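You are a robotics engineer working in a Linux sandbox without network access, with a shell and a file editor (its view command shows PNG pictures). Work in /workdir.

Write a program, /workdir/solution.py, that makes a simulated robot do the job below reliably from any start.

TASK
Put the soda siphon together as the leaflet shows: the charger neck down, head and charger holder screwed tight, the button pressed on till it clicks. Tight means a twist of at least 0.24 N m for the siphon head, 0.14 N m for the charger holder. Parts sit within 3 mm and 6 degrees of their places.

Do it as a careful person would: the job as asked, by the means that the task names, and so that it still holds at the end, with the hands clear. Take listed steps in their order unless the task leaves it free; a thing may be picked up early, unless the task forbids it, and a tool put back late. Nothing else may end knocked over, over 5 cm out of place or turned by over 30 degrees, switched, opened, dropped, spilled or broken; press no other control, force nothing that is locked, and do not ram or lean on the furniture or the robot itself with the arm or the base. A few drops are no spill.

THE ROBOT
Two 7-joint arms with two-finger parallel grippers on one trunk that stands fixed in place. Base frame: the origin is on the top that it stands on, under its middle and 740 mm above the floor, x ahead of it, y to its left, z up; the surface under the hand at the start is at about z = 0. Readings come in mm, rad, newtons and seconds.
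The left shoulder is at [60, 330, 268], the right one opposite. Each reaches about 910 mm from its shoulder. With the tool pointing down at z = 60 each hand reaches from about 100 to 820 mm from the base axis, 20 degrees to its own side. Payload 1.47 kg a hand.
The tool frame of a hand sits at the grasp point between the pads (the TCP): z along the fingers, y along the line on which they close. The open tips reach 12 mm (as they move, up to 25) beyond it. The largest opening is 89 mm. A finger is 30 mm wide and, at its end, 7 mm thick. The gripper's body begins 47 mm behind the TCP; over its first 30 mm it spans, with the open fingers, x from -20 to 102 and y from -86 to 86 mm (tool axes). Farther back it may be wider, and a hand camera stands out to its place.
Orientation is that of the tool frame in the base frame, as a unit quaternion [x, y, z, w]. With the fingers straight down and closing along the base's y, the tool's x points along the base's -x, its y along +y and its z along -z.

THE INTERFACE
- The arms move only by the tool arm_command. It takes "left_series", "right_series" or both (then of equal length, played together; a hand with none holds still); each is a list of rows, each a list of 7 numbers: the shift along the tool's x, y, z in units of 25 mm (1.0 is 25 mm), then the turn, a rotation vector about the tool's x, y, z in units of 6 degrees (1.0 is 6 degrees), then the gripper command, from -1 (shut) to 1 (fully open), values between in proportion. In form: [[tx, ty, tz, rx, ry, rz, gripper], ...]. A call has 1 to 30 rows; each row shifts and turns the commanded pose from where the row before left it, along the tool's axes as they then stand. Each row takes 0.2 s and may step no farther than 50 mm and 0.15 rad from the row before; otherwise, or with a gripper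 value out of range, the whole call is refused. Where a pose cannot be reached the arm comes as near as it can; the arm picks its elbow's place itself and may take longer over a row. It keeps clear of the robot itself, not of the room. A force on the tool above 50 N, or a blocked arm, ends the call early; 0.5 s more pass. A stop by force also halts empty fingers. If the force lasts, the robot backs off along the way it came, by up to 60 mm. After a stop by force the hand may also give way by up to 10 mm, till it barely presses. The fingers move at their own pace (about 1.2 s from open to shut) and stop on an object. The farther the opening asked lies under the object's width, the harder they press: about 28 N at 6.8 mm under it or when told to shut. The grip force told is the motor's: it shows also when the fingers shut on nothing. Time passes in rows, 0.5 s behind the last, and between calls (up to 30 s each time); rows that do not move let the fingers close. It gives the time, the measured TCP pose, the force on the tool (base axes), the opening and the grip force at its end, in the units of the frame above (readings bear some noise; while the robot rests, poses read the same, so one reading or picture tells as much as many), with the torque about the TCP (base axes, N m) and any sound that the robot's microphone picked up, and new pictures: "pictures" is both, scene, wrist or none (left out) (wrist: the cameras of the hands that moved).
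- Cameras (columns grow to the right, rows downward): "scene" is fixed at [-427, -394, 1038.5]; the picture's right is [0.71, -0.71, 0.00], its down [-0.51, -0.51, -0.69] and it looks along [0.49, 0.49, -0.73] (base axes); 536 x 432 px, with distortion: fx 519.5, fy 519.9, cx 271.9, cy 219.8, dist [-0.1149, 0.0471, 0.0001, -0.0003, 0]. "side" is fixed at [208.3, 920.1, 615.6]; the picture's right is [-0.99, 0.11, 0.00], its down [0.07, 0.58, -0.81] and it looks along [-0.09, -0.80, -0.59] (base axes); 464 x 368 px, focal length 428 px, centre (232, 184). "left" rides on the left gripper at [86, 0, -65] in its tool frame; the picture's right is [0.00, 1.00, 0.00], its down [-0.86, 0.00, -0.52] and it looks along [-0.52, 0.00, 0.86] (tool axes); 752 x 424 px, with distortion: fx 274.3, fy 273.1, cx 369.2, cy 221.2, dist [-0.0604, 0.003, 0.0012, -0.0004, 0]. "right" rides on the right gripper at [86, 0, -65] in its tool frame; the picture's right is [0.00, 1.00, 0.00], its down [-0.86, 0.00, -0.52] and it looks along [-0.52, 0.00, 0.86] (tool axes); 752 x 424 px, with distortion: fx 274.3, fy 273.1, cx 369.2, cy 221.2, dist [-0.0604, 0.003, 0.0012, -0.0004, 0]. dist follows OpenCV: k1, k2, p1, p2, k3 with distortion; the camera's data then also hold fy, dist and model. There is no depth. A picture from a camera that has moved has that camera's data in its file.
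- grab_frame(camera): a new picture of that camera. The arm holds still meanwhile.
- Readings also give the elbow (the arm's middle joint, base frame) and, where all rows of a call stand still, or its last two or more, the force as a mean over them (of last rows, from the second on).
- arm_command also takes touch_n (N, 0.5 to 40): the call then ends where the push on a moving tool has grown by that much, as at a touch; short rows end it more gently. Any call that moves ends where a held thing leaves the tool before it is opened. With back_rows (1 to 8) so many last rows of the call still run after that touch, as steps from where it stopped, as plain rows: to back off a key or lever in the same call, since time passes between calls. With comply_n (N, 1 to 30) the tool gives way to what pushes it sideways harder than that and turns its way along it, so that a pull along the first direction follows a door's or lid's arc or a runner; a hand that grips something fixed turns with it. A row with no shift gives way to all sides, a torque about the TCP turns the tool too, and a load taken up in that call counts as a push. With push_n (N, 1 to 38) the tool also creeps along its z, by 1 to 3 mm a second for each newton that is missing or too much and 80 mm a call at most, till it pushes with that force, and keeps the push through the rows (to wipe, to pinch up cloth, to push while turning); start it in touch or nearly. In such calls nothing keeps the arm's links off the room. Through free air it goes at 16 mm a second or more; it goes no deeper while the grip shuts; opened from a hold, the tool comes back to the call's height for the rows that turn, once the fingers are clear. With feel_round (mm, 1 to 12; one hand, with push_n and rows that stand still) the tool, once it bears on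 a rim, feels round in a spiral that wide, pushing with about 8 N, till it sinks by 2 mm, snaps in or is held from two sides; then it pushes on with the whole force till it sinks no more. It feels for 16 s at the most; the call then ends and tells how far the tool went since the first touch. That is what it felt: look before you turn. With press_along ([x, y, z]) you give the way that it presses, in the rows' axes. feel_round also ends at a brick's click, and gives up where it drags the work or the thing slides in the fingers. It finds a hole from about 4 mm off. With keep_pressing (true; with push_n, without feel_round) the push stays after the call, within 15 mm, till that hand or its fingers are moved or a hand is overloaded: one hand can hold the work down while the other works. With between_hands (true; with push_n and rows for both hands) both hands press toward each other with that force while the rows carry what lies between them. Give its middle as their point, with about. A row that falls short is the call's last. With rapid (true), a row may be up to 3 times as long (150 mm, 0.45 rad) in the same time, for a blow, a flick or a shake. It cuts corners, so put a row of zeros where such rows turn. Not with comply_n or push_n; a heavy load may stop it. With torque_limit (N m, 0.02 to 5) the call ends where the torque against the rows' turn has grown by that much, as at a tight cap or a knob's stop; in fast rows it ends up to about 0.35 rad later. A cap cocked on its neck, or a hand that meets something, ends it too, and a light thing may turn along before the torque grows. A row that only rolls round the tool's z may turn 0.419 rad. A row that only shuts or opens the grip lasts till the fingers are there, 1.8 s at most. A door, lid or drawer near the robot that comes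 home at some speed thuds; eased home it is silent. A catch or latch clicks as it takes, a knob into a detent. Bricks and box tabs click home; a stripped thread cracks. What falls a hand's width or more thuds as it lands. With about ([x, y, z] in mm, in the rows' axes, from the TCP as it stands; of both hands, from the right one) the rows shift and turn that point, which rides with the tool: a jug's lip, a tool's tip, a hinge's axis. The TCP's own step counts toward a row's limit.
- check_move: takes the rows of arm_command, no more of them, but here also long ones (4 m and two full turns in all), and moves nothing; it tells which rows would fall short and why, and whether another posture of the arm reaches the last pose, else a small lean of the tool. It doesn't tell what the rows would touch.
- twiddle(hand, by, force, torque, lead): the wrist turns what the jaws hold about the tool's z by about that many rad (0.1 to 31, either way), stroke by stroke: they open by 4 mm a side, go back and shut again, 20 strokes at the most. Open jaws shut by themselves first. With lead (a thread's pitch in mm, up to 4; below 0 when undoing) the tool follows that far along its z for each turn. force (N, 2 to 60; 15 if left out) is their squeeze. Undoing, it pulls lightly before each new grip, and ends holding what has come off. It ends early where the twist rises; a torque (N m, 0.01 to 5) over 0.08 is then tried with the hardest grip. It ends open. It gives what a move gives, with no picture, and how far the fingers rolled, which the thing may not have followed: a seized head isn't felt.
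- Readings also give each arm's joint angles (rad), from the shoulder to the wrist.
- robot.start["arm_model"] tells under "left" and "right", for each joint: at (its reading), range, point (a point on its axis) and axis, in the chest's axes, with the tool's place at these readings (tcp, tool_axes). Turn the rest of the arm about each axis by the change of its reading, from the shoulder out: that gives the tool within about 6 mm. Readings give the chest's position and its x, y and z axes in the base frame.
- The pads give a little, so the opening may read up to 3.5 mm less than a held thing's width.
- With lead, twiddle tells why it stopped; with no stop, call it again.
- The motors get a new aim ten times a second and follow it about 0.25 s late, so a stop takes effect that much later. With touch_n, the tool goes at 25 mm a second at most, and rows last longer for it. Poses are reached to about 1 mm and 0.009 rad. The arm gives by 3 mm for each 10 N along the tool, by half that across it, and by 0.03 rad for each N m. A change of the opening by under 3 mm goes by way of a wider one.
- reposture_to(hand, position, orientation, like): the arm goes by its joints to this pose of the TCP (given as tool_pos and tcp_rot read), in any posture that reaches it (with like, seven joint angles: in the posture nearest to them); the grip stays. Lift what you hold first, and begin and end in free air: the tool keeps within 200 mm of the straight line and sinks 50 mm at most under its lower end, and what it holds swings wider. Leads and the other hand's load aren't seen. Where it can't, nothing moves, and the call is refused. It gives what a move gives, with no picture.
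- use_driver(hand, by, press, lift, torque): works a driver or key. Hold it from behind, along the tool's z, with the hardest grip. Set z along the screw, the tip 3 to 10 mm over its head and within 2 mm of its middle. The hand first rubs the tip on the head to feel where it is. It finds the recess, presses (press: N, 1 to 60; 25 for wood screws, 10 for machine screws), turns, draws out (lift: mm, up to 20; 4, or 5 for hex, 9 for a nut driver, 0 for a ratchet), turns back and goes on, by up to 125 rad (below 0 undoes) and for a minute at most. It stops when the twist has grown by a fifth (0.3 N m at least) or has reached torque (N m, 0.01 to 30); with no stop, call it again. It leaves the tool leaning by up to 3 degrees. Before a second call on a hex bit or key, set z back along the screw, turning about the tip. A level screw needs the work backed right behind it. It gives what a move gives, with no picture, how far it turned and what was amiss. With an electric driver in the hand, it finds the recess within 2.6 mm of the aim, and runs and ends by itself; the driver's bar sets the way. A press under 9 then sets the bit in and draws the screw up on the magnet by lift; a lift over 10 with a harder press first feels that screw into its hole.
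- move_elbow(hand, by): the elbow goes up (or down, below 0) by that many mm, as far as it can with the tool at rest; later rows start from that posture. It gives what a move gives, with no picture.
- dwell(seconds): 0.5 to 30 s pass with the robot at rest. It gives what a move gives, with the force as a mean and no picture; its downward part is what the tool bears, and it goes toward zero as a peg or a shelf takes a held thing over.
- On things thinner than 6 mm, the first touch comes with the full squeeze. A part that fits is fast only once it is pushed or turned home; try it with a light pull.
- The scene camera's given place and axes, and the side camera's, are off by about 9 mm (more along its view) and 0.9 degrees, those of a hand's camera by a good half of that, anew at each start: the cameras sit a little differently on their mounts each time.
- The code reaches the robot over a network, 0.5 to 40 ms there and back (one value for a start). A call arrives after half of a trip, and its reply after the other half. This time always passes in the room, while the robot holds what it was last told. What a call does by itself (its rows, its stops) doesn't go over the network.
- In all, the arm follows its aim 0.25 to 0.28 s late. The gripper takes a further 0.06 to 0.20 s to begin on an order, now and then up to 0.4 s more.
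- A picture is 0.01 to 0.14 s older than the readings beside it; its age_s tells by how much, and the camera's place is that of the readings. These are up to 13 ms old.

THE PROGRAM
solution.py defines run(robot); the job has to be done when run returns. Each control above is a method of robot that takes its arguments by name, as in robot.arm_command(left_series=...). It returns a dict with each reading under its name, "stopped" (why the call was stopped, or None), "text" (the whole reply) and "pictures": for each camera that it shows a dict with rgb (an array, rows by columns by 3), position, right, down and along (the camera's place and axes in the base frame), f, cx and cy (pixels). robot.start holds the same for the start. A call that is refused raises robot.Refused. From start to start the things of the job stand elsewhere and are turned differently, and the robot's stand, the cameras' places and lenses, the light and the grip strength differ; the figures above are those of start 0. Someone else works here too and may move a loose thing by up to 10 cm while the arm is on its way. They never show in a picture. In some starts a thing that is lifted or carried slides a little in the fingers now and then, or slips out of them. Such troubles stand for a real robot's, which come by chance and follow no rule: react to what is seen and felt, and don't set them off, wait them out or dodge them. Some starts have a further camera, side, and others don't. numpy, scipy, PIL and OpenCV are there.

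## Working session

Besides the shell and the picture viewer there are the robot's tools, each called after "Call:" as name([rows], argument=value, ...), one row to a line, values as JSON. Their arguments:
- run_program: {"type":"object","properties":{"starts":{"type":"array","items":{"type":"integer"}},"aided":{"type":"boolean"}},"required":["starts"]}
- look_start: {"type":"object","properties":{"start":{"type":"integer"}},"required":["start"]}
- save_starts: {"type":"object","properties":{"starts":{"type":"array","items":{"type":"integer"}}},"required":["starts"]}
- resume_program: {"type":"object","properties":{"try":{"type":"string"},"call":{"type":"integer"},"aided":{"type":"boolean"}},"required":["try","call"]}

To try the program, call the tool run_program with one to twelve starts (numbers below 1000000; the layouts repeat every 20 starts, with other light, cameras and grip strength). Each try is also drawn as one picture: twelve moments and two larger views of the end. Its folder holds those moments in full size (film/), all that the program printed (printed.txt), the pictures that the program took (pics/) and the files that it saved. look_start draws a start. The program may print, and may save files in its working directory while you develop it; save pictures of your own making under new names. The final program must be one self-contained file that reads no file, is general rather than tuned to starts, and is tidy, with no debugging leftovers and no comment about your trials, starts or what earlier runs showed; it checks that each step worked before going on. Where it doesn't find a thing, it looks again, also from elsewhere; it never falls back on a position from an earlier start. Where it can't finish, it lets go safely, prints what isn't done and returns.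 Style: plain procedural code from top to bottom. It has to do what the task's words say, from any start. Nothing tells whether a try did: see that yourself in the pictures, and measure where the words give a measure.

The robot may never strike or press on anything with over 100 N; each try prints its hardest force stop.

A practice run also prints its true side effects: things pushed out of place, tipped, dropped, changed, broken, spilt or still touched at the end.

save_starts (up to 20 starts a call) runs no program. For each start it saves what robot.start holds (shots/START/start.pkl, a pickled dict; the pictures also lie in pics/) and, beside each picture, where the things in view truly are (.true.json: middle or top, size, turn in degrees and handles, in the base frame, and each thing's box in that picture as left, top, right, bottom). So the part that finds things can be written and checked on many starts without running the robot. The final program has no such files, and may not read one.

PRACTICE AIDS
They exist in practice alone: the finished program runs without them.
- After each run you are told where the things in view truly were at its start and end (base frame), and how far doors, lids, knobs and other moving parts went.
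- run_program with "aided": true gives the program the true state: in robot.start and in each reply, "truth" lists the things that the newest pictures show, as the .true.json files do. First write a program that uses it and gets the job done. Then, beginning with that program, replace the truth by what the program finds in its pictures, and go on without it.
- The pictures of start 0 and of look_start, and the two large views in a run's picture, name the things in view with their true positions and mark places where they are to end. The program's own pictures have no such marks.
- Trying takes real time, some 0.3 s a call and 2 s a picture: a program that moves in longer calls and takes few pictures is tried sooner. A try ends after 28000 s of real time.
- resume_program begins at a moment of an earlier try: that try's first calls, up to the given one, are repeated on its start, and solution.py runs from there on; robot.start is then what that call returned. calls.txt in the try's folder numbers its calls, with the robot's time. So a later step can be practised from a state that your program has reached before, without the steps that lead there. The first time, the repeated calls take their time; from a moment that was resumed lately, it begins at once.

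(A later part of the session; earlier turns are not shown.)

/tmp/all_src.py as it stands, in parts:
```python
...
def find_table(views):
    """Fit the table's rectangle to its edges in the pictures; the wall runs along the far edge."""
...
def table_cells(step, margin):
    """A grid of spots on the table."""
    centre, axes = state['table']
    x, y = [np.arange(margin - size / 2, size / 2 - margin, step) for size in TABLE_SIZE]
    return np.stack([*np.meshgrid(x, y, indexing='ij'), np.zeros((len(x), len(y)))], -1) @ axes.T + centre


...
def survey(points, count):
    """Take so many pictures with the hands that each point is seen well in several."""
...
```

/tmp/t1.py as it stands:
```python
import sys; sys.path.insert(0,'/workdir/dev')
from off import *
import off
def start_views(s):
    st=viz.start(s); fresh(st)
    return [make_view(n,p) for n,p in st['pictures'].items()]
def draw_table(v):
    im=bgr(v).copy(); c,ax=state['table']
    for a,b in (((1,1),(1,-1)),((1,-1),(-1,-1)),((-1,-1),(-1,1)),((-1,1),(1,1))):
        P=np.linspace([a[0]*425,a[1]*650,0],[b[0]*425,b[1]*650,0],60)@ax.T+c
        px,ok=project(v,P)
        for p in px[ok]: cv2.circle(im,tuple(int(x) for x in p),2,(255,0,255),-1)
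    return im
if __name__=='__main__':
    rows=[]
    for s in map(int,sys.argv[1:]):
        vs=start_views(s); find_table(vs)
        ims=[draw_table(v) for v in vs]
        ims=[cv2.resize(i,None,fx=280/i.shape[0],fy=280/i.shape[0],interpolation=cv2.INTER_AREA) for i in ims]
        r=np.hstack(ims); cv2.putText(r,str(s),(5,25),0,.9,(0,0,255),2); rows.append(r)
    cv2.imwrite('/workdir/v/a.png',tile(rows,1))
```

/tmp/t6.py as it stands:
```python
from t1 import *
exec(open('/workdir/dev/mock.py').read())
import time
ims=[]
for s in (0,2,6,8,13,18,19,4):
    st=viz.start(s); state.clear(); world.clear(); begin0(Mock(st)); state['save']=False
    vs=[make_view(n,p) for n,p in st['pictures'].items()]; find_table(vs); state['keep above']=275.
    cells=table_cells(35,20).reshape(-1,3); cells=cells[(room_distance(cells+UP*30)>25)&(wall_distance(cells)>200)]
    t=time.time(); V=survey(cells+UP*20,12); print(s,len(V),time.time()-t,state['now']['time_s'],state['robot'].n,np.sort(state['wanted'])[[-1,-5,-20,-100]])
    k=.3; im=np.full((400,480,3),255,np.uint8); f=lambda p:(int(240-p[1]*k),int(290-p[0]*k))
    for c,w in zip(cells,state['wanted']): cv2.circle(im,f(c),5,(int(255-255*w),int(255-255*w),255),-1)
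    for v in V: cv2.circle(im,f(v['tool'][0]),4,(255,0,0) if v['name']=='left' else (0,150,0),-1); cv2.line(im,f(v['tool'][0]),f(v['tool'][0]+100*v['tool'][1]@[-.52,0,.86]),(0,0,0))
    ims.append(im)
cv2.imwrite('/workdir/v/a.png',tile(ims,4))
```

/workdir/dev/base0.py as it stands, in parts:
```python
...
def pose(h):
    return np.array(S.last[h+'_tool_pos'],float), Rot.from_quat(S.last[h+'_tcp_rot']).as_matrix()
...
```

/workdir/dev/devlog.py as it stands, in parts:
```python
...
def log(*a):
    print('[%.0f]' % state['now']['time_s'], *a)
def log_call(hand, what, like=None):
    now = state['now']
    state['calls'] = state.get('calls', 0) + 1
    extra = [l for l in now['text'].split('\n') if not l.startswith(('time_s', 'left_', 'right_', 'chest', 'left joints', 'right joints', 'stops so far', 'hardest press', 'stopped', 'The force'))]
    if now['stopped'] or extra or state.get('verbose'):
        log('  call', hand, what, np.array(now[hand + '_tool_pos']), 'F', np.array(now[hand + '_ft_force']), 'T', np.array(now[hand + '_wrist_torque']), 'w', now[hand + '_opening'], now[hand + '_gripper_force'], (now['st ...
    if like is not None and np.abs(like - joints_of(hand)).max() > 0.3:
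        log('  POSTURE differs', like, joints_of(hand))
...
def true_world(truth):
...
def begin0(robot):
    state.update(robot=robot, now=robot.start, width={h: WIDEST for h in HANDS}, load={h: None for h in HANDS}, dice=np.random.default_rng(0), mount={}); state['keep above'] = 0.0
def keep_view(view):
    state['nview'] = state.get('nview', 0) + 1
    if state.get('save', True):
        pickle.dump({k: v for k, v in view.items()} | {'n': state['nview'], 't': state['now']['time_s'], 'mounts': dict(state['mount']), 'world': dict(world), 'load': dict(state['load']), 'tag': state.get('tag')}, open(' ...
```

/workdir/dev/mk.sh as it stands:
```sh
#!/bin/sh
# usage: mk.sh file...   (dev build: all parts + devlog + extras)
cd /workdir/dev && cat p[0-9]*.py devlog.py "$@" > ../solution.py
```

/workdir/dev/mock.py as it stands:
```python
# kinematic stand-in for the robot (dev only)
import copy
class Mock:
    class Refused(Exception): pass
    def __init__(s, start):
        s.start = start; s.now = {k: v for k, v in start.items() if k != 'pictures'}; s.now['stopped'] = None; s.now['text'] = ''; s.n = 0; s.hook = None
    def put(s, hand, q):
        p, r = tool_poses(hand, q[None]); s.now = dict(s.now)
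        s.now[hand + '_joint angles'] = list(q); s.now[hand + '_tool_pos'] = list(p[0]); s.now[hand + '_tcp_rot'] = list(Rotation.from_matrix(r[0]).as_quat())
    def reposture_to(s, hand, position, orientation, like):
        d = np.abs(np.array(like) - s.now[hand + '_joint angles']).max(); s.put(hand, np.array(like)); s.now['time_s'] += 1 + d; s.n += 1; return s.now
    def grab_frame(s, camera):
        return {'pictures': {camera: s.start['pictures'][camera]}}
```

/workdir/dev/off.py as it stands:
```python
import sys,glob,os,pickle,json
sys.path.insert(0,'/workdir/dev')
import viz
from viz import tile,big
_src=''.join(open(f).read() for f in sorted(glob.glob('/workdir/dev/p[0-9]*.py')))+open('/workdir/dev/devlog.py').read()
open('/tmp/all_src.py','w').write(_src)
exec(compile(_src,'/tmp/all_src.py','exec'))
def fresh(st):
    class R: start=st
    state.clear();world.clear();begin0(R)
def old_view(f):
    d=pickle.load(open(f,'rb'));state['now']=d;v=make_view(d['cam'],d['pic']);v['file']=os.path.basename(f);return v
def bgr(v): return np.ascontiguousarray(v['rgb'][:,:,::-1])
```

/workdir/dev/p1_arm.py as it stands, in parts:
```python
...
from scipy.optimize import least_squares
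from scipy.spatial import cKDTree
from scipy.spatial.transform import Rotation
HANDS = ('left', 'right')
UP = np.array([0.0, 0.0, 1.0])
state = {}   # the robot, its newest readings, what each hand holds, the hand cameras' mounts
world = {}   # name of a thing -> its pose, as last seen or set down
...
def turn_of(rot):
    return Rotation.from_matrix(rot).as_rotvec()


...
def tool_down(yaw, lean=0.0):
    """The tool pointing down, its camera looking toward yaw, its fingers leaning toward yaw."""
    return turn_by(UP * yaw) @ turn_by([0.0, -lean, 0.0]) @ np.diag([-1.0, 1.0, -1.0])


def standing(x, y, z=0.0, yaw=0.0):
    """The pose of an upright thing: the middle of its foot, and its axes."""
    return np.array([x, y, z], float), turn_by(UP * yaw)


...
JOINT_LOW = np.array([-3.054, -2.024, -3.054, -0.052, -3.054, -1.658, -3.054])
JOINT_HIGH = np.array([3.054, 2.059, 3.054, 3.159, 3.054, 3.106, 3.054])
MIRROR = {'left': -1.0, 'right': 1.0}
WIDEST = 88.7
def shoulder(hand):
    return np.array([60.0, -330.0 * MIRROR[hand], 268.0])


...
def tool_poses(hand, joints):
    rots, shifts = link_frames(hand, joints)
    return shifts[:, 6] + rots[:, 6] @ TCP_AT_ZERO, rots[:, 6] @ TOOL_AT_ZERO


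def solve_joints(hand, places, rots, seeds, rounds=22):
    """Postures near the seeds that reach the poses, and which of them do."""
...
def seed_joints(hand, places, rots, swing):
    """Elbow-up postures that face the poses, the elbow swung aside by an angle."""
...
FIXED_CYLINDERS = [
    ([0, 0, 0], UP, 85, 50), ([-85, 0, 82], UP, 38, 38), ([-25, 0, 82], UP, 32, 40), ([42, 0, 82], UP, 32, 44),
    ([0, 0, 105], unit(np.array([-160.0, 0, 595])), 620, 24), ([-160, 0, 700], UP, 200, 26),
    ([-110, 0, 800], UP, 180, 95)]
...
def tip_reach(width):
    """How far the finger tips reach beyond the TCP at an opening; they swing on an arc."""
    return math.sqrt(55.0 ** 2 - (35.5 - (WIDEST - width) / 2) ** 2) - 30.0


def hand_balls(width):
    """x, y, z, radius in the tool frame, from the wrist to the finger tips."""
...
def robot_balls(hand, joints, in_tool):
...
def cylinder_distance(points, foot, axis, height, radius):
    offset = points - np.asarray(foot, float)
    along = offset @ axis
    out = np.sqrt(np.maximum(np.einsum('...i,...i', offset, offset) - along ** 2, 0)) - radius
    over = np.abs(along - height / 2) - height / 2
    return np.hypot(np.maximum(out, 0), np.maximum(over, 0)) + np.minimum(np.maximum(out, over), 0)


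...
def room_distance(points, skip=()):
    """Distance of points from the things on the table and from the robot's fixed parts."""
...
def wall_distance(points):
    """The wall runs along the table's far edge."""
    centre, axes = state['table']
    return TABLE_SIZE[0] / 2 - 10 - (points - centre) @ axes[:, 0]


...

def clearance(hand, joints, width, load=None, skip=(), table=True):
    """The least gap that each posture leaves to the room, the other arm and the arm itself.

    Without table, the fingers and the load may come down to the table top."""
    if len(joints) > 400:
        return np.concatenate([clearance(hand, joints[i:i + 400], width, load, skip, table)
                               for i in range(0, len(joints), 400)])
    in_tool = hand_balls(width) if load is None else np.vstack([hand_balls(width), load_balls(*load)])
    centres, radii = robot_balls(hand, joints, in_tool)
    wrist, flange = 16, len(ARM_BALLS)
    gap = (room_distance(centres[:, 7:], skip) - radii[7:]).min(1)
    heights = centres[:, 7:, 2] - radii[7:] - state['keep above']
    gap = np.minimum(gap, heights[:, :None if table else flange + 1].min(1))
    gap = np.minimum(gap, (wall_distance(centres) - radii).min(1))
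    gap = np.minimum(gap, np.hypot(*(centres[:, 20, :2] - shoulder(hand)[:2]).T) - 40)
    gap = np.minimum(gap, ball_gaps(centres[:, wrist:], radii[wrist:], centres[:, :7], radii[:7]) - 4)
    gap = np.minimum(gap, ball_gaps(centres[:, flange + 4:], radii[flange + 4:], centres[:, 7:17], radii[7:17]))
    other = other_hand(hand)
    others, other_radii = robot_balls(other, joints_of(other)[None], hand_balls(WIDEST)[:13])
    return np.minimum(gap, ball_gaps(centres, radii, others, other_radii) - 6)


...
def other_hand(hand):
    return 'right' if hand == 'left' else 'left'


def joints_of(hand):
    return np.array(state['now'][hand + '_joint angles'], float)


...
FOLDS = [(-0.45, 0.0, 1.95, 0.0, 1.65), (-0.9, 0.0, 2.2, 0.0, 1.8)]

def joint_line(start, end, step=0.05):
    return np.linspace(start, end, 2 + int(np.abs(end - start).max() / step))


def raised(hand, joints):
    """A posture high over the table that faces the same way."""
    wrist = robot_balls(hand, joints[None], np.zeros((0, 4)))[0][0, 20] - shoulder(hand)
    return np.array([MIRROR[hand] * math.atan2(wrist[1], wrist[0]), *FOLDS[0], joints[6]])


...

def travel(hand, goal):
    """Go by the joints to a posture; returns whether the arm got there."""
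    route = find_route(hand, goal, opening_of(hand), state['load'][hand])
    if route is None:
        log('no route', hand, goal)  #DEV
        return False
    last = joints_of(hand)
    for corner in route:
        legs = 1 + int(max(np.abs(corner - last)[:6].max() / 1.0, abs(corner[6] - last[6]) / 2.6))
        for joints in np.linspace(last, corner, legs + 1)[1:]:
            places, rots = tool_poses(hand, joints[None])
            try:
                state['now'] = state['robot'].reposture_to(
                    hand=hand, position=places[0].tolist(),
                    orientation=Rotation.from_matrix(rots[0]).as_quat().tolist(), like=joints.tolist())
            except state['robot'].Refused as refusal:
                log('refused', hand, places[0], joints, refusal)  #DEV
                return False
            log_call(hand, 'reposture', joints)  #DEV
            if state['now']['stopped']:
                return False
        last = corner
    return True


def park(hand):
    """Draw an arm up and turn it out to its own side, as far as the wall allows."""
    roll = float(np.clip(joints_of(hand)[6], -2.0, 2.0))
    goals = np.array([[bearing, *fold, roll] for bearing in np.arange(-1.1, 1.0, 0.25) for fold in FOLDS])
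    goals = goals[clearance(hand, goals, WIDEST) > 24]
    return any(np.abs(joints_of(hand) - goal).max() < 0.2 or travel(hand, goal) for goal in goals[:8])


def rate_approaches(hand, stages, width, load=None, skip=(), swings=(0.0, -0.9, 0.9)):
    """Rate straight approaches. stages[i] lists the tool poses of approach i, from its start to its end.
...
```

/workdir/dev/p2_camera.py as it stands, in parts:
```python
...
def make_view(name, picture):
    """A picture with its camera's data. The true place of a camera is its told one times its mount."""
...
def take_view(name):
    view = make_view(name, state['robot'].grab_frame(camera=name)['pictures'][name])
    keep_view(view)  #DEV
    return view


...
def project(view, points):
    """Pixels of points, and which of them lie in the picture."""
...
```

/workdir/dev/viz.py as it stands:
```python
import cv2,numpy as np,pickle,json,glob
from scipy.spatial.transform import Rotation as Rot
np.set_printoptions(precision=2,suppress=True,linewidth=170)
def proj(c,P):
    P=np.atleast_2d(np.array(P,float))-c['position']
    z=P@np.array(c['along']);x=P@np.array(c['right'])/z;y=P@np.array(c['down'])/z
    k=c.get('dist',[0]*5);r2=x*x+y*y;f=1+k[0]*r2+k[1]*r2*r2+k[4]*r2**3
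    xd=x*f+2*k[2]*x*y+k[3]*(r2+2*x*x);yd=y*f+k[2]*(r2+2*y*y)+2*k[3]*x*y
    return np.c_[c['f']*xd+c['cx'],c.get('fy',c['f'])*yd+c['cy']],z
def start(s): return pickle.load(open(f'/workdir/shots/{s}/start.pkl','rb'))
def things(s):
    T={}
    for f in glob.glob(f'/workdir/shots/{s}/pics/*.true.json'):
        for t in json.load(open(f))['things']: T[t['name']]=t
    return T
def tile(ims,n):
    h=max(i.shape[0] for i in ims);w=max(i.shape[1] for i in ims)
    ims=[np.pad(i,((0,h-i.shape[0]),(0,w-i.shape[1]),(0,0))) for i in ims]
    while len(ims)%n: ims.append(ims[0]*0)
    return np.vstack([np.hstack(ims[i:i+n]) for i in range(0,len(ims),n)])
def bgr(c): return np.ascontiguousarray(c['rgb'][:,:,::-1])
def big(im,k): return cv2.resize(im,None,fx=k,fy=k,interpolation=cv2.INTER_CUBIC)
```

View /workdir/v/a.png

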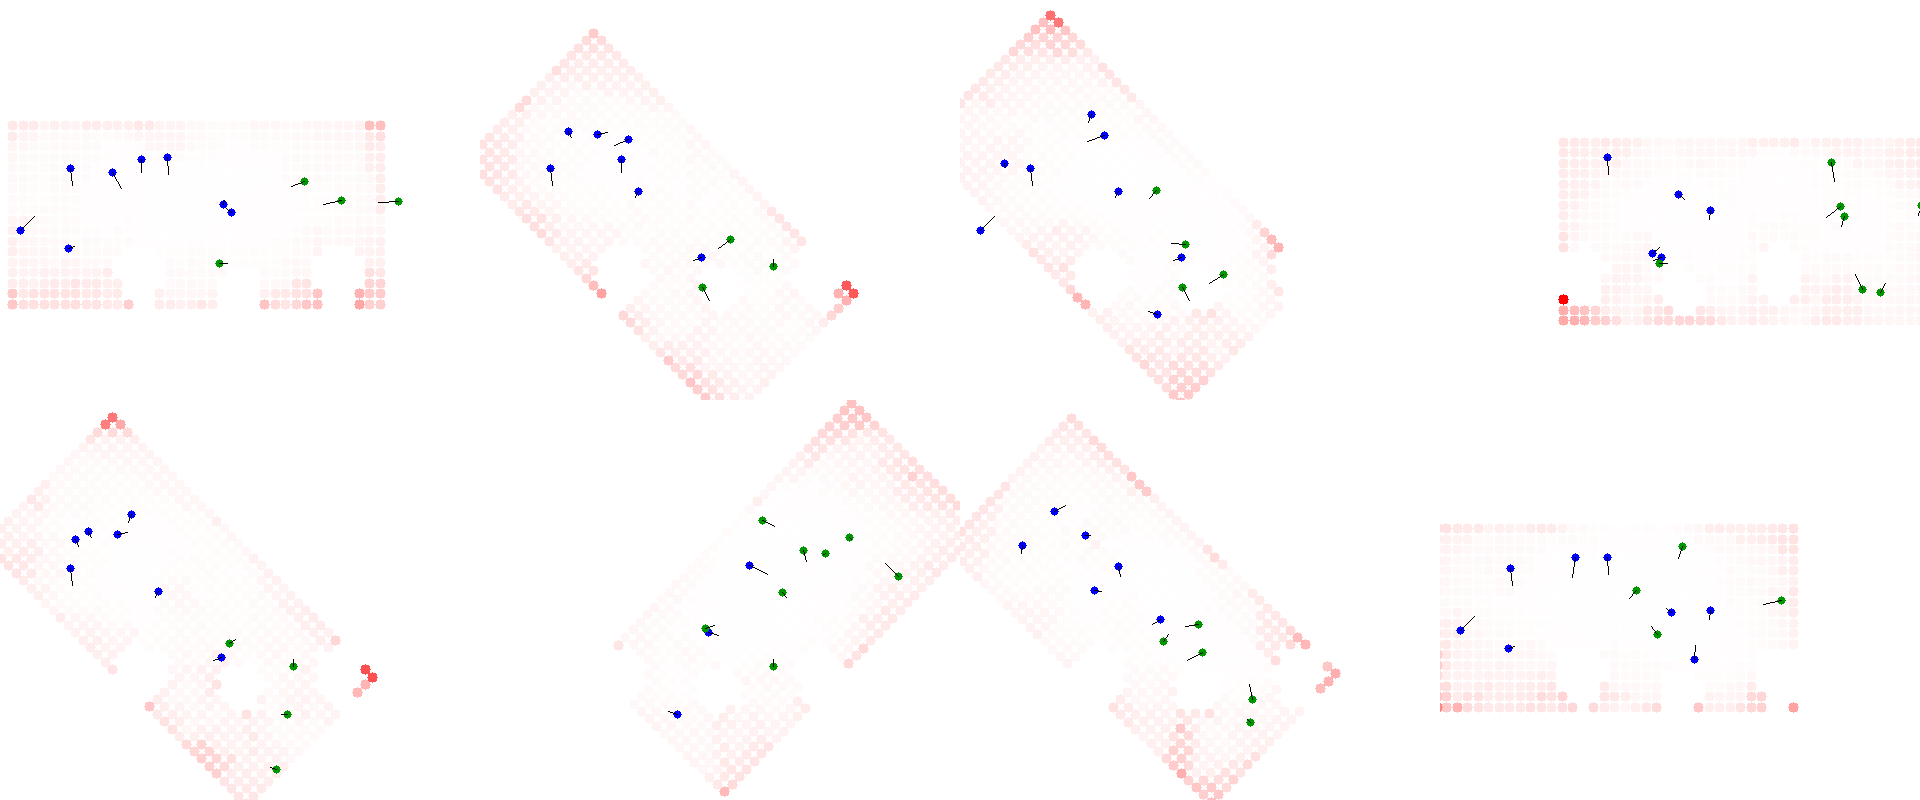

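```bash
cd /workdir && python - <<'E'
s=open('dev/p1_arm.py').read()
a=s.index('def joint_line('); b=s.index('def travel(')
s=s[:a]+'''def raised(hand, joints, fold):
    """A posture high over the table that faces the same way."""
    wrist = robot_balls(hand, joints[None], np.zeros((0, 4)))[0][0, 20] - shoulder(hand)
    return np.array([MIRROR[hand] * math.atan2(wrist[1], wrist[0]), *fold, joints[6]])


def passing_postures(hand, start, goal, count):
    """Postures, by chance, that a route may pass: near its ends, and high up between them."""
    dice = state['dice']
    overs = np.array([[raised(hand, end, fold) for end in (start, goal)] for fold in FOLDS])
    ends = overs[0] + dice.uniform(-0.2, 1.2, (count, 1, 1)) * (overs[1] - overs[0])
    share = dice.uniform(-1, 2, (count, 1))
    postures = (ends[:, 0] + np.clip(share, 0, 1) * (ends[:, 1] - ends[:, 0])
                + np.maximum(-share, 0) * (start - ends[:, 0]) + np.maximum(share - 1, 0) * (goal - ends[:, 1]))
    postures += dice.normal(size=(count, 7)) * dice.uniform(0, 1, (count, 1)) * [0.4, 0.3, 0.4, 0.3, 0.3, 0.3, 0.9]
    return np.clip(np.vstack([*overs, postures]), JOINT_LOW + 0.1, JOINT_HIGH - 0.1)


def find_route(hand, goal, width, load):
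    """Postures to pass on the way to a goal posture, or None."""
    ends = np.array([joints_of(hand), goal])
    end_places, end_gaps = tool_poses(hand, ends)[0], clearance(hand, ends, width, load)

    def clear(postures):
        """A route keeps 22 mm clear, but near its ends it need be no clearer than they are."""
        far = np.linalg.norm(tool_poses(hand, postures)[0][:, None] - end_places, axis=2)
        return clearance(hand, postures, width, load) >= np.minimum((end_gaps - 1.5 + 0.12 * far).min(1), 22)

    def leg_clear(a, b):
        line = np.linspace(a, b, 2 + int(np.abs((b - a) * [1, 1, 1, 1, 0.7, 0.7, 0.35]).max() / 0.04))
        return clear(line[2::5]).all() and clear(line).all() if len(line) > 12 else clear(line).all()

    if leg_clear(*ends):
        return [goal]
    passes = passing_postures(hand, *ends, 250)
    nodes = np.vstack([ends, passes[clear(passes)]])
    costs = np.linalg.norm((nodes[:, None] - nodes) * [1, 1.3, 1, 1, 0.7, 0.7, 0.4], axis=2)
    costs = 0.4 + costs + 0.25 * costs ** 2
    costs[0, 1], passed = np.inf, set()
    for _ in range(150):
        before = dijkstra(costs, indices=0, return_predecessors=True)[1]
        if before[1] < 0:
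            break
        path = [1]
        while path[0] != 0:
            path.insert(0, before[path[0]])
        for a, b in zip(path, path[1:]):
            if (a, b) not in passed and not leg_clear(nodes[a], nodes[b]):
                costs[a, b] = costs[b, a] = np.inf
                costs[:, b] *= 1.1 if b != 1 else 1.0
                costs[a, :] *= 1.1 if a != 0 else 1.0
                break
            passed.add((a, b))
        else:
            return list(nodes[path[1:]])
    return None


'''+s[b:]
s=s.replace("from scipy.spatial import cKDTree","from scipy.sparse.csgraph import dijkstra\nfrom scipy.spatial import cKDTree")
s=s.replace("np.arange(-1.1, 1.0, 0.25) for fold in FOLDS])\n    goals = goals[clearance(hand, goals, WIDEST) > 24]",
"np.arange(-1.1, 1.0, 0.25) for fold in FOLDS])\n    goals = goals[clearance(hand, goals, WIDEST) > 40]")
open('dev/p1_arm.py','w').write(s)
s=open('dev/devlog.py').read().replace("if not l.startswith(('time_s'","if l and not l.startswith(('time_s'")
open('dev/devlog.py','w').write(s)
E
cd /tmp; sed -i 's/for s in (0,2,6,8,13,18,19,4)/for s in range(20)/; s/,4))$/,5))/' t6.py; python t6.py | cut -c1-120
```

```text
0 12 0.907019853591919 50.89176593441411 23 [0.51 0.28 0.15 0.06]
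1 12 0.9539899826049805 47.99070246433049 23 [0.51 0.23 0.14 0.05]
2 12 2.69773530960083 62.10536828419941 30 [0.52 0.4  0.12 0.06]
3 12 0.8953163623809814 49.3376825830714 26 [0.4  0.32 0.19 0.05]
4 12 0.9351673126220703 49.812384343911994 23 [0.56 0.12 0.09 0.05]
5 12 0.8696374893188477 46.678093527239014 25 [0.35 0.27 0.16 0.05]
[63] no route right [ 0.4 -0.9  0.   2.2  0.   1.8 -0.2]
6 12 4.15736198425293 67.47083228827493 30 [0.31 0.27 0.13 0.06]
7 12 0.9428822994232178 46.69909887224266 23 [0.32 0.18 0.11 0.05]
8 12 1.1807024478912354 60.89189726583973 28 [0.48 0.28 0.13 0.05]
9 12 1.606940507888794 51.706695768504204 24 [1.   0.2  0.12 0.06]
10 12 0.6292874813079834 58.912068467773445 29 [0.22 0.17 0.13 0.05]
11 12 3.5610413551330566 65.9932853212915 30 [0.31 0.2  0.15 0.06]
12 12 1.7549657821655273 66.21021921764098 29 [0.39 0.24 0.14 0.06]
13 12 1.3596749305725098 58.32274166373259 28 [0.25 0.23 0.14 0.06]
14 12 0.5957541465759277 54.54179215929164 27 [0.54 0.24 0.13 0.05]
15 12 1.2884242534637451 62.70534072982313 31 [0.54 0.29 0.15 0.06]
16 12 0.7662067413330078 50.83345814291281 27 [0.35 0.18 0.13 0.05]
17 12 0.6903927326202393 52.90879828989825 25 [0.27 0.22 0.15 0.07]
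18 12 0.9839284420013428 66.16306025114075 29 [0.29 0.23 0.14 0.06]
19 12 1.010042667388916 56.79670782360941 27 [0.29 0.22 0.15 0.06]
```

```bash
cd /workdir && python - <<'E'
s=open('dev/p1_arm.py').read()
s=s.replace("    passes = passing_postures(hand, *ends, 250)\n","    passes = np.vstack([passing_postures(hand, *ends, 250), *state['trail'][hand][-16:]])\n")
s=s.replace("""    last = joints_of(hand)
    for corner in route:
""","""    last = joints_of(hand)
    for corner in route:
        state['trail'][hand].append(last)
""")
open('dev/p1_arm.py','w').write(s)
s=open('dev/p2_camera.py').read()
s=s.replace("""    view = make_view(name, state['robot'].grab_frame(camera=name)['pictures'][name])
    keep_view(view)  #DEV
""","""    reply = state['robot'].grab_frame(camera=name)
    view = make_view(name, reply['pictures'][name])
    keep_view(view, reply)  #DEV
""")
open('dev/p2_camera.py','w').write(s)
s=open('dev/devlog.py').read()
s=s.replace("mount={}); state","mount={}, trail={h: [] for h in HANDS}); state")
s=s.replace("def keep_view(view):","def keep_view(view, reply={}):\n    state['truth'] = {**state.get('truth', {}), **true_world(reply.get('truth'))}")
s=s.replace("'tag': state.get('tag')}","'tag': state.get('tag'), 'truth': dict(state['truth']), 'raw truth': reply.get('truth')}")
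open('dev/devlog.py','w').write(s)
E
cat > dev/x_collect.py <<'E'

GR = {'bottle': (122, 36, 60), 'level tube': (32, 32, 52), 'riser tube': (124, 12, 40), 'gasket': (1, 31, 50), 'head': (50, 26, 46), 'button': (3, 19, 40), 'charger': (35, 18, 40), 'holder': (38, 36, 58)}
def run(robot):
    begin0(robot)
    state['tag'] = 'start'
    views = [make_view(n, p) for n, p in robot.start['pictures'].items()]
    for v in views: keep_view(v, robot.start)
    find_table(views); state['keep above'] = 275.0
    cells = table_cells(35, 20).reshape(-1, 3); cells = cells[(room_distance(cells + UP * 30) > 25) & (wall_distance(cells) > 200)]
    state['tag'] = 'survey'
    views += survey(cells + UP * 20, 12)
    log('survey done', len(views))
    state['keep above'] = 0.0
    world.update(state['truth'])
    if 'leaflet' not in world: return
    if 'rack' not in world: world['rack'] = (world['riser tube'][0] * [1, 1, 0], world['riser tube'][1])
    for name, (tip, w, pre) in GR.items():
        if name not in world: log('missing', name); continue
        foot = world[name][0]
        stages = [[(foot + UP * (tip + up + 12 * abs(math.sin(l))) - tip_reach(w) * tool_down(y, l)[:, 2], tool_down(y, l)) for up in (70, 35, 0)] for y in np.arange(12) * math.pi / 6 for l in (0, 0.25, -0.25)]
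        c = sorted([(r - 10 * (i % 3 > 0), h, i, j) for h in HANDS for r, i, j in rate_approaches(h, stages, pre, skip=(name,))], key=lambda t: -t[0])
        for r, h, i, j in c[:4]:
            park(other_hand(h))
            if travel(h, j[0]):
                state['tag'] = name; before = world[name][0]
                take_view(h); world.update(state['truth'])
                log(name, h, round(r, 1), i % 3, 'moved', world[name][0] - before); break
        else: log('no way', name)
    for h in HANDS: park(h)
E
dev/mk.sh x_collect.py
```

```text
(no output)
```

Call:
run_program(starts=[26,22,33,23], aided=true)

```text
start 26: the program ran to its end; ended at 129 s after 77 calls; force stops 0; side effects: none; picture: runs/019_start26/film.png
truly, at the start (base frame, mm): siphon bottle middle [23.0, 200.0, 70.0], turned -179.0 degrees; level tube middle [416.0, 676.0, 21.0], turned 11.0 degrees; riser tube middle [479.0, 470.0, 74.0], turned -150.0 degrees; gasket ring middle [239.0, 323.0, 4.0], turned 87.0 degrees; gas charger middle [334.0, 295.0, 32.0], turned 118.0 degrees; siphon head middle [1.0, -154.0, 35.0], turned -33.0 degrees; push button middle [328.0, 496.0, 8.0], turned 144.0 degrees; charger holder middle [106.0, 110.0, 36.0], turned -170.0 degrees; soda siphon leaflet middle [419.0, 96.0, 133.0], turned -125.0 degrees
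truly, at the end (base frame, mm): siphon bottle middle [23.0, 200.0, 70.0], turned -179.0 degrees; level tube middle [416.0, 676.0, 21.0], turned 11.0 degrees; riser tube middle [479.0, 470.0, 74.0], turned -150.0 degrees; gasket ring middle [239.0, 323.0, 4.0], turned 87.0 degrees; gas charger middle [334.0, 295.0, 32.0], turned 118.0 degrees; siphon head middle [1.0, -154.0, 35.0], turned -33.0 degrees; push button middle [328.0, 496.0, 8.0], turned 144.0 degrees; charger holder middle [106.0, 110.0, 36.0], turned -170.0 degrees
[62] survey done 16
[68] bottle left 19.2 1 moved [0. 0. 0.]
[76] level tube left 36.0 0 moved [0. 0. 0.]
[84] riser tube left 36.0 0 moved [0. 0. 0.]
[88] refused right [239.  323.   95.6] [ 1.3   0.87 -0.    1.14  0.    1.14  2.35] it found no way there; nothing moved
[88] refused right [239.  323.   95.6] [ 1.3   0.87 -0.    1.14  0.    1.14  0.78] it found no way there; nothing moved
[88] refused right [239.  323.   95.6] [ 1.3   0.87  0.    1.14 -0.    1.14 -0.27] it found no way there; nothing moved
[88] refused right [239.  323.   95.6] [ 1.3   0.87  0.    1.14 -0.    1.14  0.26] it found no way there; nothing moved
[88] no way gasket
[91] no route left [ 0.69  0.26  1.1   2.14 -0.3   0.91 -1.7 ]
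[103] head left 29.3 0 moved [0. 0. 0.]
[109] button left 36.0 0 moved [0. 0. 0.]
[117] charger right 36.0 0 moved [0. 0. 0.]
[124] holder right 36.0 0 moved [0. 0. 0.]

start 22: the program ran to its end; ended at 116 s after 68 calls; force stops 0; side effects: none; picture: runs/019_start22/film.png
truly, at the start (base frame, mm): siphon bottle middle [228.0, 177.0, 70.0], turned -151.0 degrees; level tube middle [172.0, 333.0, 21.0], turned -21.0 degrees; riser tube middle [374.0, 468.0, 74.0], turned -155.0 degrees; gasket ring middle [91.0, 88.0, 4.0], turned 73.0 degrees; gas charger middle [444.0, 305.0, 32.0], turned -38.0 degrees; siphon head middle [-111.0, -77.0, 35.0], turned -78.0 degrees; push button middle [135.0, 219.0, 8.0], turned 85.0 degrees; charger holder middle [-121.0, 245.0, 36.0], turned 143.0 degrees; tube holder middle [374.0, 468.0, 38.0], turned -155.0 degrees; soda siphon leaflet middle [467.0, 40.0, 133.0], turned -147.0 degrees
truly, at the end (base frame, mm): siphon bottle middle [228.0, 177.0, 70.0], turned -151.0 degrees; level tube middle [172.0, 333.0, 21.0], turned -21.0 degrees; riser tube middle [374.0, 468.0, 74.0], turned -155.0 degrees; gasket ring middle [91.0, 88.0, 4.0], turned 73.0 degrees; gas charger middle [444.0, 305.0, 32.0], turned -38.0 degrees; siphon head middle [-111.0, -77.0, 35.0], turned -78.0 degrees; push button middle [135.0, 219.0, 8.0], turned 85.0 degrees; charger holder middle [-121.0, 245.0, 36.0], turned 143.0 degrees; tube holder middle [374.0, 468.0, 38.0], turned -155.0 degrees
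[64] survey done 16
[69] bottle right 36.0 0 moved [0. 0. 0.]
[69] no way level tube
[79] riser tube left 36.0 0 moved [0. 0. 0.]
[84] gasket right 19.4 1 moved [0. 0. 0.]
[84] no route right [ 2.18 -0.43  0.1   2.74 -0.28  0.77 -1.73]
[84] no route right [ 1.57 -0.57  0.73  2.74  0.2   0.75 -2.09]
[84] no route right [ 2.78 -0.48 -0.51  2.71 -0.62  0.88 -1.46]
[84] no way head
[84] no way button
[97] charger left 36.0 0 moved [0. 0. 0.]
[106] holder left 20.9 1 moved [0. 0. 0.]

start 33: the program ran to its end; ended at 140 s after 89 calls; force stops 0; side effects: none; picture: runs/019_start33/film.png
truly, at the start (base frame, mm): siphon bottle middle [249.0, 425.0, 70.0], turned -12.0 degrees; level tube middle [280.0, 286.0, 21.0], turned 6.0 degrees; riser tube middle [471.0, 448.0, 74.0], turned -135.0 degrees; gasket ring middle [153.0, -25.0, 4.0], turned 13.0 degrees; gas charger middle [545.0, 580.0, 32.0], turned 166.0 degrees; siphon head middle [-121.0, 133.0, 35.0], turned 123.0 degrees; push button middle [118.0, 78.0, 8.0], turned 127.0 degrees; charger holder middle [131.0, 178.0, 36.0], turned -64.0 degrees; soda siphon leaflet middle [477.0, 4.0, 133.0], turned -152.0 degrees; tube holder middle [471.0, 448.0, 38.0], turned -135.0 degrees
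truly, at the end (base frame, mm): siphon bottle middle [249.0, 425.0, 70.0], turned -12.0 degrees; level tube middle [280.0, 286.0, 21.0], turned 6.0 degrees; riser tube middle [471.0, 448.0, 74.0], turned -135.0 degrees; gasket ring middle [153.0, -25.0, 4.0], turned 13.0 degrees; gas charger middle [545.0, 580.0, 32.0], turned 166.0 degrees; siphon head middle [-121.0, 133.0, 35.0], turned 123.0 degrees; push button middle [118.0, 78.0, 8.0], turned 127.0 degrees; charger holder middle [131.0, 178.0, 36.0], turned -64.0 degrees
[57] survey done 16
[60] bottle left 28.8 0 moved [0. 0. 0.]
[66] level tube right 36.0 0 moved [0. 0. 0.]
[76] riser tube left 36.0 0 moved [0. 0. 0.]
[85] gasket right 33.9 0 moved [0. 0. 0.]
[102] head left 31.8 0 moved [0. 0. 0.]
[119] button right 28.5 0 moved [0. 0. 0.]
[128] charger left 36.0 0 moved [0. 0. 0.]
[133] holder left 16.8 1 moved [0. 0. 0.]

start 23: the program ran to its end; ended at 131 s after 75 calls; force stops 0; side effects: none; picture: runs/019_start23/film.png
truly, at the start (base frame, mm): siphon bottle middle [283.0, -324.0, 70.0], turned -170.0 degrees; level tube middle [147.0, -112.0, 21.0], turned 42.0 degrees; riser tube middle [187.0, 161.0, 74.0], turned -92.0 degrees; gasket ring middle [233.0, -230.0, 4.0], turned 110.0 degrees; gas charger middle [11.0, 122.0, 32.0], turned -91.0 degrees; siphon head middle [178.0, -361.0, 35.0], turned -75.0 degrees; push button middle [264.0, -126.0, 8.0], turned 26.0 degrees; charger holder middle [95.0, -513.0, 36.0], turned -93.0 degrees; soda siphon leaflet middle [518.0, -237.0, 133.0], turned -69.0 degrees
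truly, at the end (base frame, mm): siphon bottle middle [283.0, -324.0, 70.0], turned -170.0 degrees; level tube middle [147.0, -112.0, 21.0], turned 42.0 degrees; riser tube middle [187.0, 161.0, 74.0], turned -92.0 degrees; gasket ring middle [233.0, -230.0, 4.0], turned 110.0 degrees; gas charger middle [11.0, 122.0, 32.0], turned -91.0 degrees; siphon head middle [178.0, -361.0, 35.0], turned -75.0 degrees; push button middle [264.0, -126.0, 8.0], turned 26.0 degrees; charger holder middle [95.0, -513.0, 36.0], turned -93.0 degrees
[68] survey done 16
[77] bottle left 33.4 0 moved [0. 0. 0.]
[86] level tube left 36.0 0 moved [0. 0. 0.]
[94] riser tube left 29.6 0 moved [0. 0. 0.]
[98] gasket left 25.8 0 moved [0. 0. 0.]
[98] no way head
[108] button left 36.0 0 moved [0. 0. 0.]
[120] charger right 28.2 0 moved [0. 0. 0.]
[128] holder right 19.0 1 moved [0. 0. 0.]
```

```bash
cd /workdir; ls -la --time-style=full-iso runs/019_start*/printed.txt runs/019_start*/view001.pkl; ls runs | tail -6; grep -n "refused\|no way" runs/019_start26/calls.txt | head; sed -n 50,62p runs/019_start26/calls.txt | cut -c1-260
```

```text
-rw-r--r-- 1 agent agent    484 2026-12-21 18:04:57.001619762 +0000 runs/019_start22/printed.txt
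-rw-r--r-- 1 agent agent 698583 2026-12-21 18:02:41.553815304 +0000 runs/019_start22/view001.pkl
-rw-r--r-- 1 agent agent    338 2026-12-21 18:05:12.530813523 +0000 runs/019_start23/printed.txt
-rw-r--r-- 1 agent agent 698291 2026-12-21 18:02:41.408468599 +0000 runs/019_start23/view001.pkl
-rw-r--r-- 1 agent agent    882 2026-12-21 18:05:16.568988131 +0000 runs/019_start26/printed.txt
-rw-r--r-- 1 agent agent 698291 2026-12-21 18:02:41.968476372 +0000 runs/019_start26/view001.pkl
-rw-r--r-- 1 agent agent    362 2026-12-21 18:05:24.289281011 +0000 runs/019_start33/printed.txt
-rw-r--r-- 1 agent agent 698583 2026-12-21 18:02:41.426808315 +0000 runs/019_start33/view001.pkl
016_start16
017_start16
019_start22
019_start23
019_start26
019_start33
50 83.8 s reposture_to
51 83.8 s grab_frame
52 85.5 s reposture_to
53 88.3 s reposture_to
54 91.4 s reposture_to
55 97.6 s reposture_to
56 100.1 s reposture_to
57 102.7 s reposture_to
58 102.8 s grab_frame
59 105.2 s reposture_to
60 107.0 s reposture_to
61 109.0 s reposture_to
62 109.0 s grab_frame
```

```bash
cd /workdir && cat >> dev/off.py <<'E'
exec(open('/workdir/dev/mock.py').read())
def load_views(run):
    V=[pickle.load(open(f,'rb')) for f in sorted(glob.glob(f'/workdir/runs/{run}/view*.pkl'))]
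    return V
def set_joints(v):
    state['now']=dict(state['now'])
    for h in HANDS: state['now'][h+'_joint angles']=list(v['joints'][h]); state['now'][h+'_opening']=v['openings'][h]
def layout(s):
    st=viz.start(s); state.clear(); world.clear(); begin0(Mock(st)); state['save']=False
    vs=[make_view(n,p) for n,p in st['pictures'].items()]
    state['table']=pickle.load(open('/workdir/dev/tabs.pkl','rb'))[s%20]
    W=true_world(list(viz.things(s%20+20).values())); W.update(true_world(list(viz.things(s%20).values())))
    W.setdefault('rack',(W['riser tube'][0]*[1,1,0],W['riser tube'][1]))
    W.setdefault('leaflet',standing(480,40,0,math.radians(-150)))
    world.update(W)
E
cat > /tmp/t7.py <<'E'
import sys; sys.path.insert(0,'/workdir/dev')
from off import *
layout(26); park('left'); print(joints_of('left'))
for q7 in (2.35,.78,-.27,.26):
    q=np.array([[1.3,.87,0,1.14,0,1.14,q7]])
    c,r=robot_balls('right',q,hand_balls(50)); o,orad=robot_balls('left',joints_of('left')[None],hand_balls(WIDEST)[:13])
    d=np.linalg.norm(c[0][:,None]-o[0],axis=2)-r[:,None]-orad; i,j=np.unravel_index(d.argmin(),d.shape)
    print(clearance('right',q,50),d.min(),i,j,c[0][i],o[0][j],[round(float((cylinder_distance(c[0][7:],*cy)-r[7:]).min())) for cy in FIXED_CYLINDERS])
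E
cd /tmp; python t7.py; grep -c . /workdir/runs/019_start26/calls.txt
```

```text
[-1.1  -0.45  0.    1.95  0.    1.65  1.81]
[-5.83] 0.16990851863855028 26 3 [200.94 298.54 259.15] [135.75 291.44 268.  ] [289, 301, 280, 260, 145, 342, 362, 71, 101, 176, 150, 335, 307]
[-0.63] 5.371390234173987 20 4 [225.52 247.52 340.81] [123.91 268.19 322.03] [296, 301, 280, 260, 145, 342, 362, 71, 106, 190, 150, 335, 307]
[-5.11] 0.8893871864923426 27 3 [194.85 321.46 258.98] [135.75 291.44 268.  ] [296, 301, 280, 260, 145, 342, 362, 57, 102, 166, 150, 335, 307]
[-0.63] 5.371390234173987 20 4 [225.52 247.52 340.81] [123.91 268.19 322.03] [296, 301, 280, 260, 145, 342, 362, 67, 100, 174, 150, 335, 307]
73
```

```bash
cd /workdir && python - <<'E'
s=open('dev/p1_arm.py').read()
s=s.replace('''def clearance(hand, joints, width, load=None, skip=(), table=True):
    """The least gap that each posture leaves to the room, the other arm and the arm itself.

    Without table, the fingers and the load may come down to the table top."""
    if len(joints) > 400:
        return np.concatenate([clearance(hand, joints[i:i + 400], width, load, skip, table)
                               for i in range(0, len(joints), 400)])
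''','''def clearance(hand, joints, width, load=None, skip=(), table=True, beside=None):
    """The least gap that each posture leaves to the room, the other arm and the arm itself.

    Without table, the fingers and the load may come down to the table top.
    Beside is the other arm's posture, if not its present one."""
    if len(joints) > 200:
        return np.concatenate([clearance(hand, joints[i:i + 200], width, load, skip, table, beside)
                               for i in range(0, len(joints), 200)])
''')
s=s.replace("""    others, other_radii = robot_balls(other, joints_of(other)[None], hand_balls(WIDEST)[:13])
""","""    others, other_radii = robot_balls(other, (joints_of(other) if beside is None else beside)[None], hand_balls(WIDEST))
""")
s=s.replace("    if leg_clear(*ends):\n","    if end_gaps[1] < 1:\n        return None\n    if leg_clear(*ends):\n")
a=s.index('def park(')
s=s[:a]+'''def park_postures(hand):
    """Drawn-up postures that keep off the wall, those turned farthest to the arm's own side first."""
    roll = float(np.clip(joints_of(hand)[6], -2.0, 2.0))
    postures = np.array([[bearing, *fold, roll] for bearing in np.arange(-1.1, 1.0, 0.25) for fold in FOLDS])
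    centres, radii = robot_balls(hand, postures * [1, 1, 1, 1, 1, 1, 0], np.array([[0, 0, -80, 125.0]]))
    return postures[(wall_distance(centres) - radii).min(1) > 25]


def park(hand, postures=None):
    for goal in park_postures(hand)[:6] if postures is None else postures:
        if np.abs(joints_of(hand) - goal)[:6].max() < 0.05 or travel(hand, goal):
            return True
    return False


def rate_approaches(hand, stages, width, load=None, skip=(), beside=None, swings=(0.0, -0.9, 0.9)):
    """Rate straight approaches. stages[i] lists the tool poses of approach i, from its start to its end.

    Returns (rating, i, postures at the stages), best first, for those that are in reach and clear."""
    places = np.array([[pose[0] for pose in poses] for poses in stages] * len(swings))
    rots = np.array([[pose[1] for pose in poses] for poses in stages] * len(swings))
    index = np.tile(np.arange(len(stages)), len(swings))
    postures = np.zeros((len(index), places.shape[1], 7))
    postures[:, -1] = seed_joints(hand, places[:, -1], rots[:, -1], np.repeat(swings, len(stages)))
    gap = np.full(len(index), 30.0)
    alive = np.flatnonzero(np.linalg.norm(places[:, -1] - shoulder(hand), axis=1) < 950)
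    for k in reversed(range(places.shape[1])):
        if not len(alive):
            return []
        last_stage = k == places.shape[1] - 1
        seeds = postures[alive, k if last_stage else k + 1]
        postures[alive, k], reached = solve_joints(hand, places[alive, k], rots[alive, k], seeds, 22 if last_stage else 6)
        alive = alive[reached]
        if len(alive):
            gaps = clearance(hand, postures[alive, k], width, load, skip if k else (), False, beside)
            gap[alive] = np.minimum(gap[alive], gaps)
            alive = alive[gap[alive] > 2]
    margin = np.minimum(postures - JOINT_LOW, JOINT_HIGH - postures).min((1, 2))
    stretched = np.maximum(0.7 - postures[:, :, 3].min(1), 0)
    rating = (np.minimum(gap, 22) + 40 * np.minimum(margin, 0.35) - 30 * stretched
              - 2.5 * np.abs(postures[:, -1, 2]) - 2.5 * np.abs(postures[:, -1, 4]))
    return [(rating[i], index[i], postures[i]) for i in alive[np.argsort(-rating[alive])]]
'''
open('dev/p1_arm.py','w').write(s)
E
cat > /tmp/t8.py <<'E'
import sys,time; sys.path.insert(0,'/workdir/dev')
from off import *
GR = {'bottle': (122, 36, 60), 'level tube': (32, 32, 52), 'riser tube': (124, 12, 40), 'gasket': (1, 31, 50), 'head': (50, 26, 46), 'button': (3, 19, 40), 'charger': (35, 18, 40), 'holder': (38, 36, 58)}
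for s in range(20):
    layout(s); out=[]; t=time.time()
    for name,(tip,w,pre) in GR.items():
        foot=world[name][0]; res=''
        for leans,parks in (((0,),1),((.25,-.25),1),((.5,-.5),1),((.8,-.8),1),((0,.25,-.25,.5,-.5),3)):
            stages=[[(foot+UP*(tip+up+12*abs(math.sin(l)))-tip_reach(w)*tool_down(y,l)[:,2],tool_down(y,l)) for up in (70,35,0)] for y in np.arange(18)*math.pi/9 for l in leans]
            c=[(r,h,leans[i%len(leans)],k) for h in HANDS for k,b in enumerate(park_postures(other_hand(h))[[0] if parks==1 else [-1,len(park_postures(other_hand(h)))//2]]) for r,i,j in rate_approaches(h,stages,pre,skip=(name,),beside=b)[:1]]
            if c:
                r,h,l,k=max(c); 
                if r>20 and not res: break
                res+=' %s%.0f@%.2g%s'%(h[0],r,l,'P%d'%k if parks>1 else '')
                if r>20: break
            else: res+=' -'
        if res: out.append(name+':'+res)
        if name!='bottle': del world[name]
    print(s,'%.1fs'%(time.time()-t),'; '.join(out))
E
cd /tmp; python t8.py
```

```text
0 1.7s level tube: - l29@0.25; button: r19@0 r27@0.25
1 1.5s level tube: - - l30@0.5
2 1.7s level tube: - - l28@0.5; gasket: r18@0 r29@0.25; head: - r26@0.25; button: - r15@0.25 r33@0.5; holder: - l31@0.25
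3 1.5s head: - - r13@0.5 r29@0.8; holder: - r29@0.25
4 1.5s level tube: - - l29@0.5; gasket: - r24@0.25; charger: - l30@0.25
5 2.6s head: - r28@0.25; button: - r1@0.25 l19@-0.5 r17@-0.8 l31@-0.5P0; holder: - - r29@0.5
6 1.7s bottle: - l29@0.25; gasket: - r35@-0.25
7 1.3s holder: - r24@0.25
8 1.6s gasket: - r30@0.25; head: - l35@-0.25; charger: - - r28@0.5; holder: - - r29@0.5
9 1.4s gasket: - - l27@-0.5; head: - r27@-0.25
10 1.8s gasket: - - l35@-0.5; button: - l35@0.25; charger: - l24@0.25; holder: - r21@0.25
11 2.3s head: - - - r2@0.8 -; charger: - l26@0.25; holder: - - l25@0.5
12 2.1s button: - - r32@0.5; holder: - r29@0.25
13 1.7s holder: - r35@0.25
14 2.1s level tube: - r35@0.25; holder: - r26@0.25
15 1.9s button: - r32@0.25
16 1.6s head: - r25@0.25; holder: - l35@0.25
17 1.9s gasket: - l35@0.25; button: - l35@0.25; charger: - l27@0.25; holder: - - l34@0.5
18 2.0s gasket: - - l27@0.5
19 1.4s bottle: - l18@0.25 l33@0.5
```

```bash
cd /workdir && cat > /tmp/t9.py <<'E'
from t1 import *
ims=[]
for s in (11,31):
    vs=start_views(s); W=true_world(list(viz.things(11).values())+list(viz.things(31).values())); print(W['head'][0],turn_of(W['head'][1])*57.3)
    for v in vs:
        px,ok=project(v,W['head'][0]+UP*60)
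        if ok:
            im=np.pad(bgr(v),((60,60),(60,60),(0,0)))[int(px[1]):int(px[1])+120,int(px[0]):int(px[0])+120]; ims.append(big(im,4))
cv2.imwrite('/workdir/v/a.png',tile(ims,4))
E
cd /tmp; python t9.py
```

```text
[-84.98 -44.94   0.  ] [  0.   0. -57.]
[-84.98 -44.94   0.  ] [  0.   0. -57.]
```

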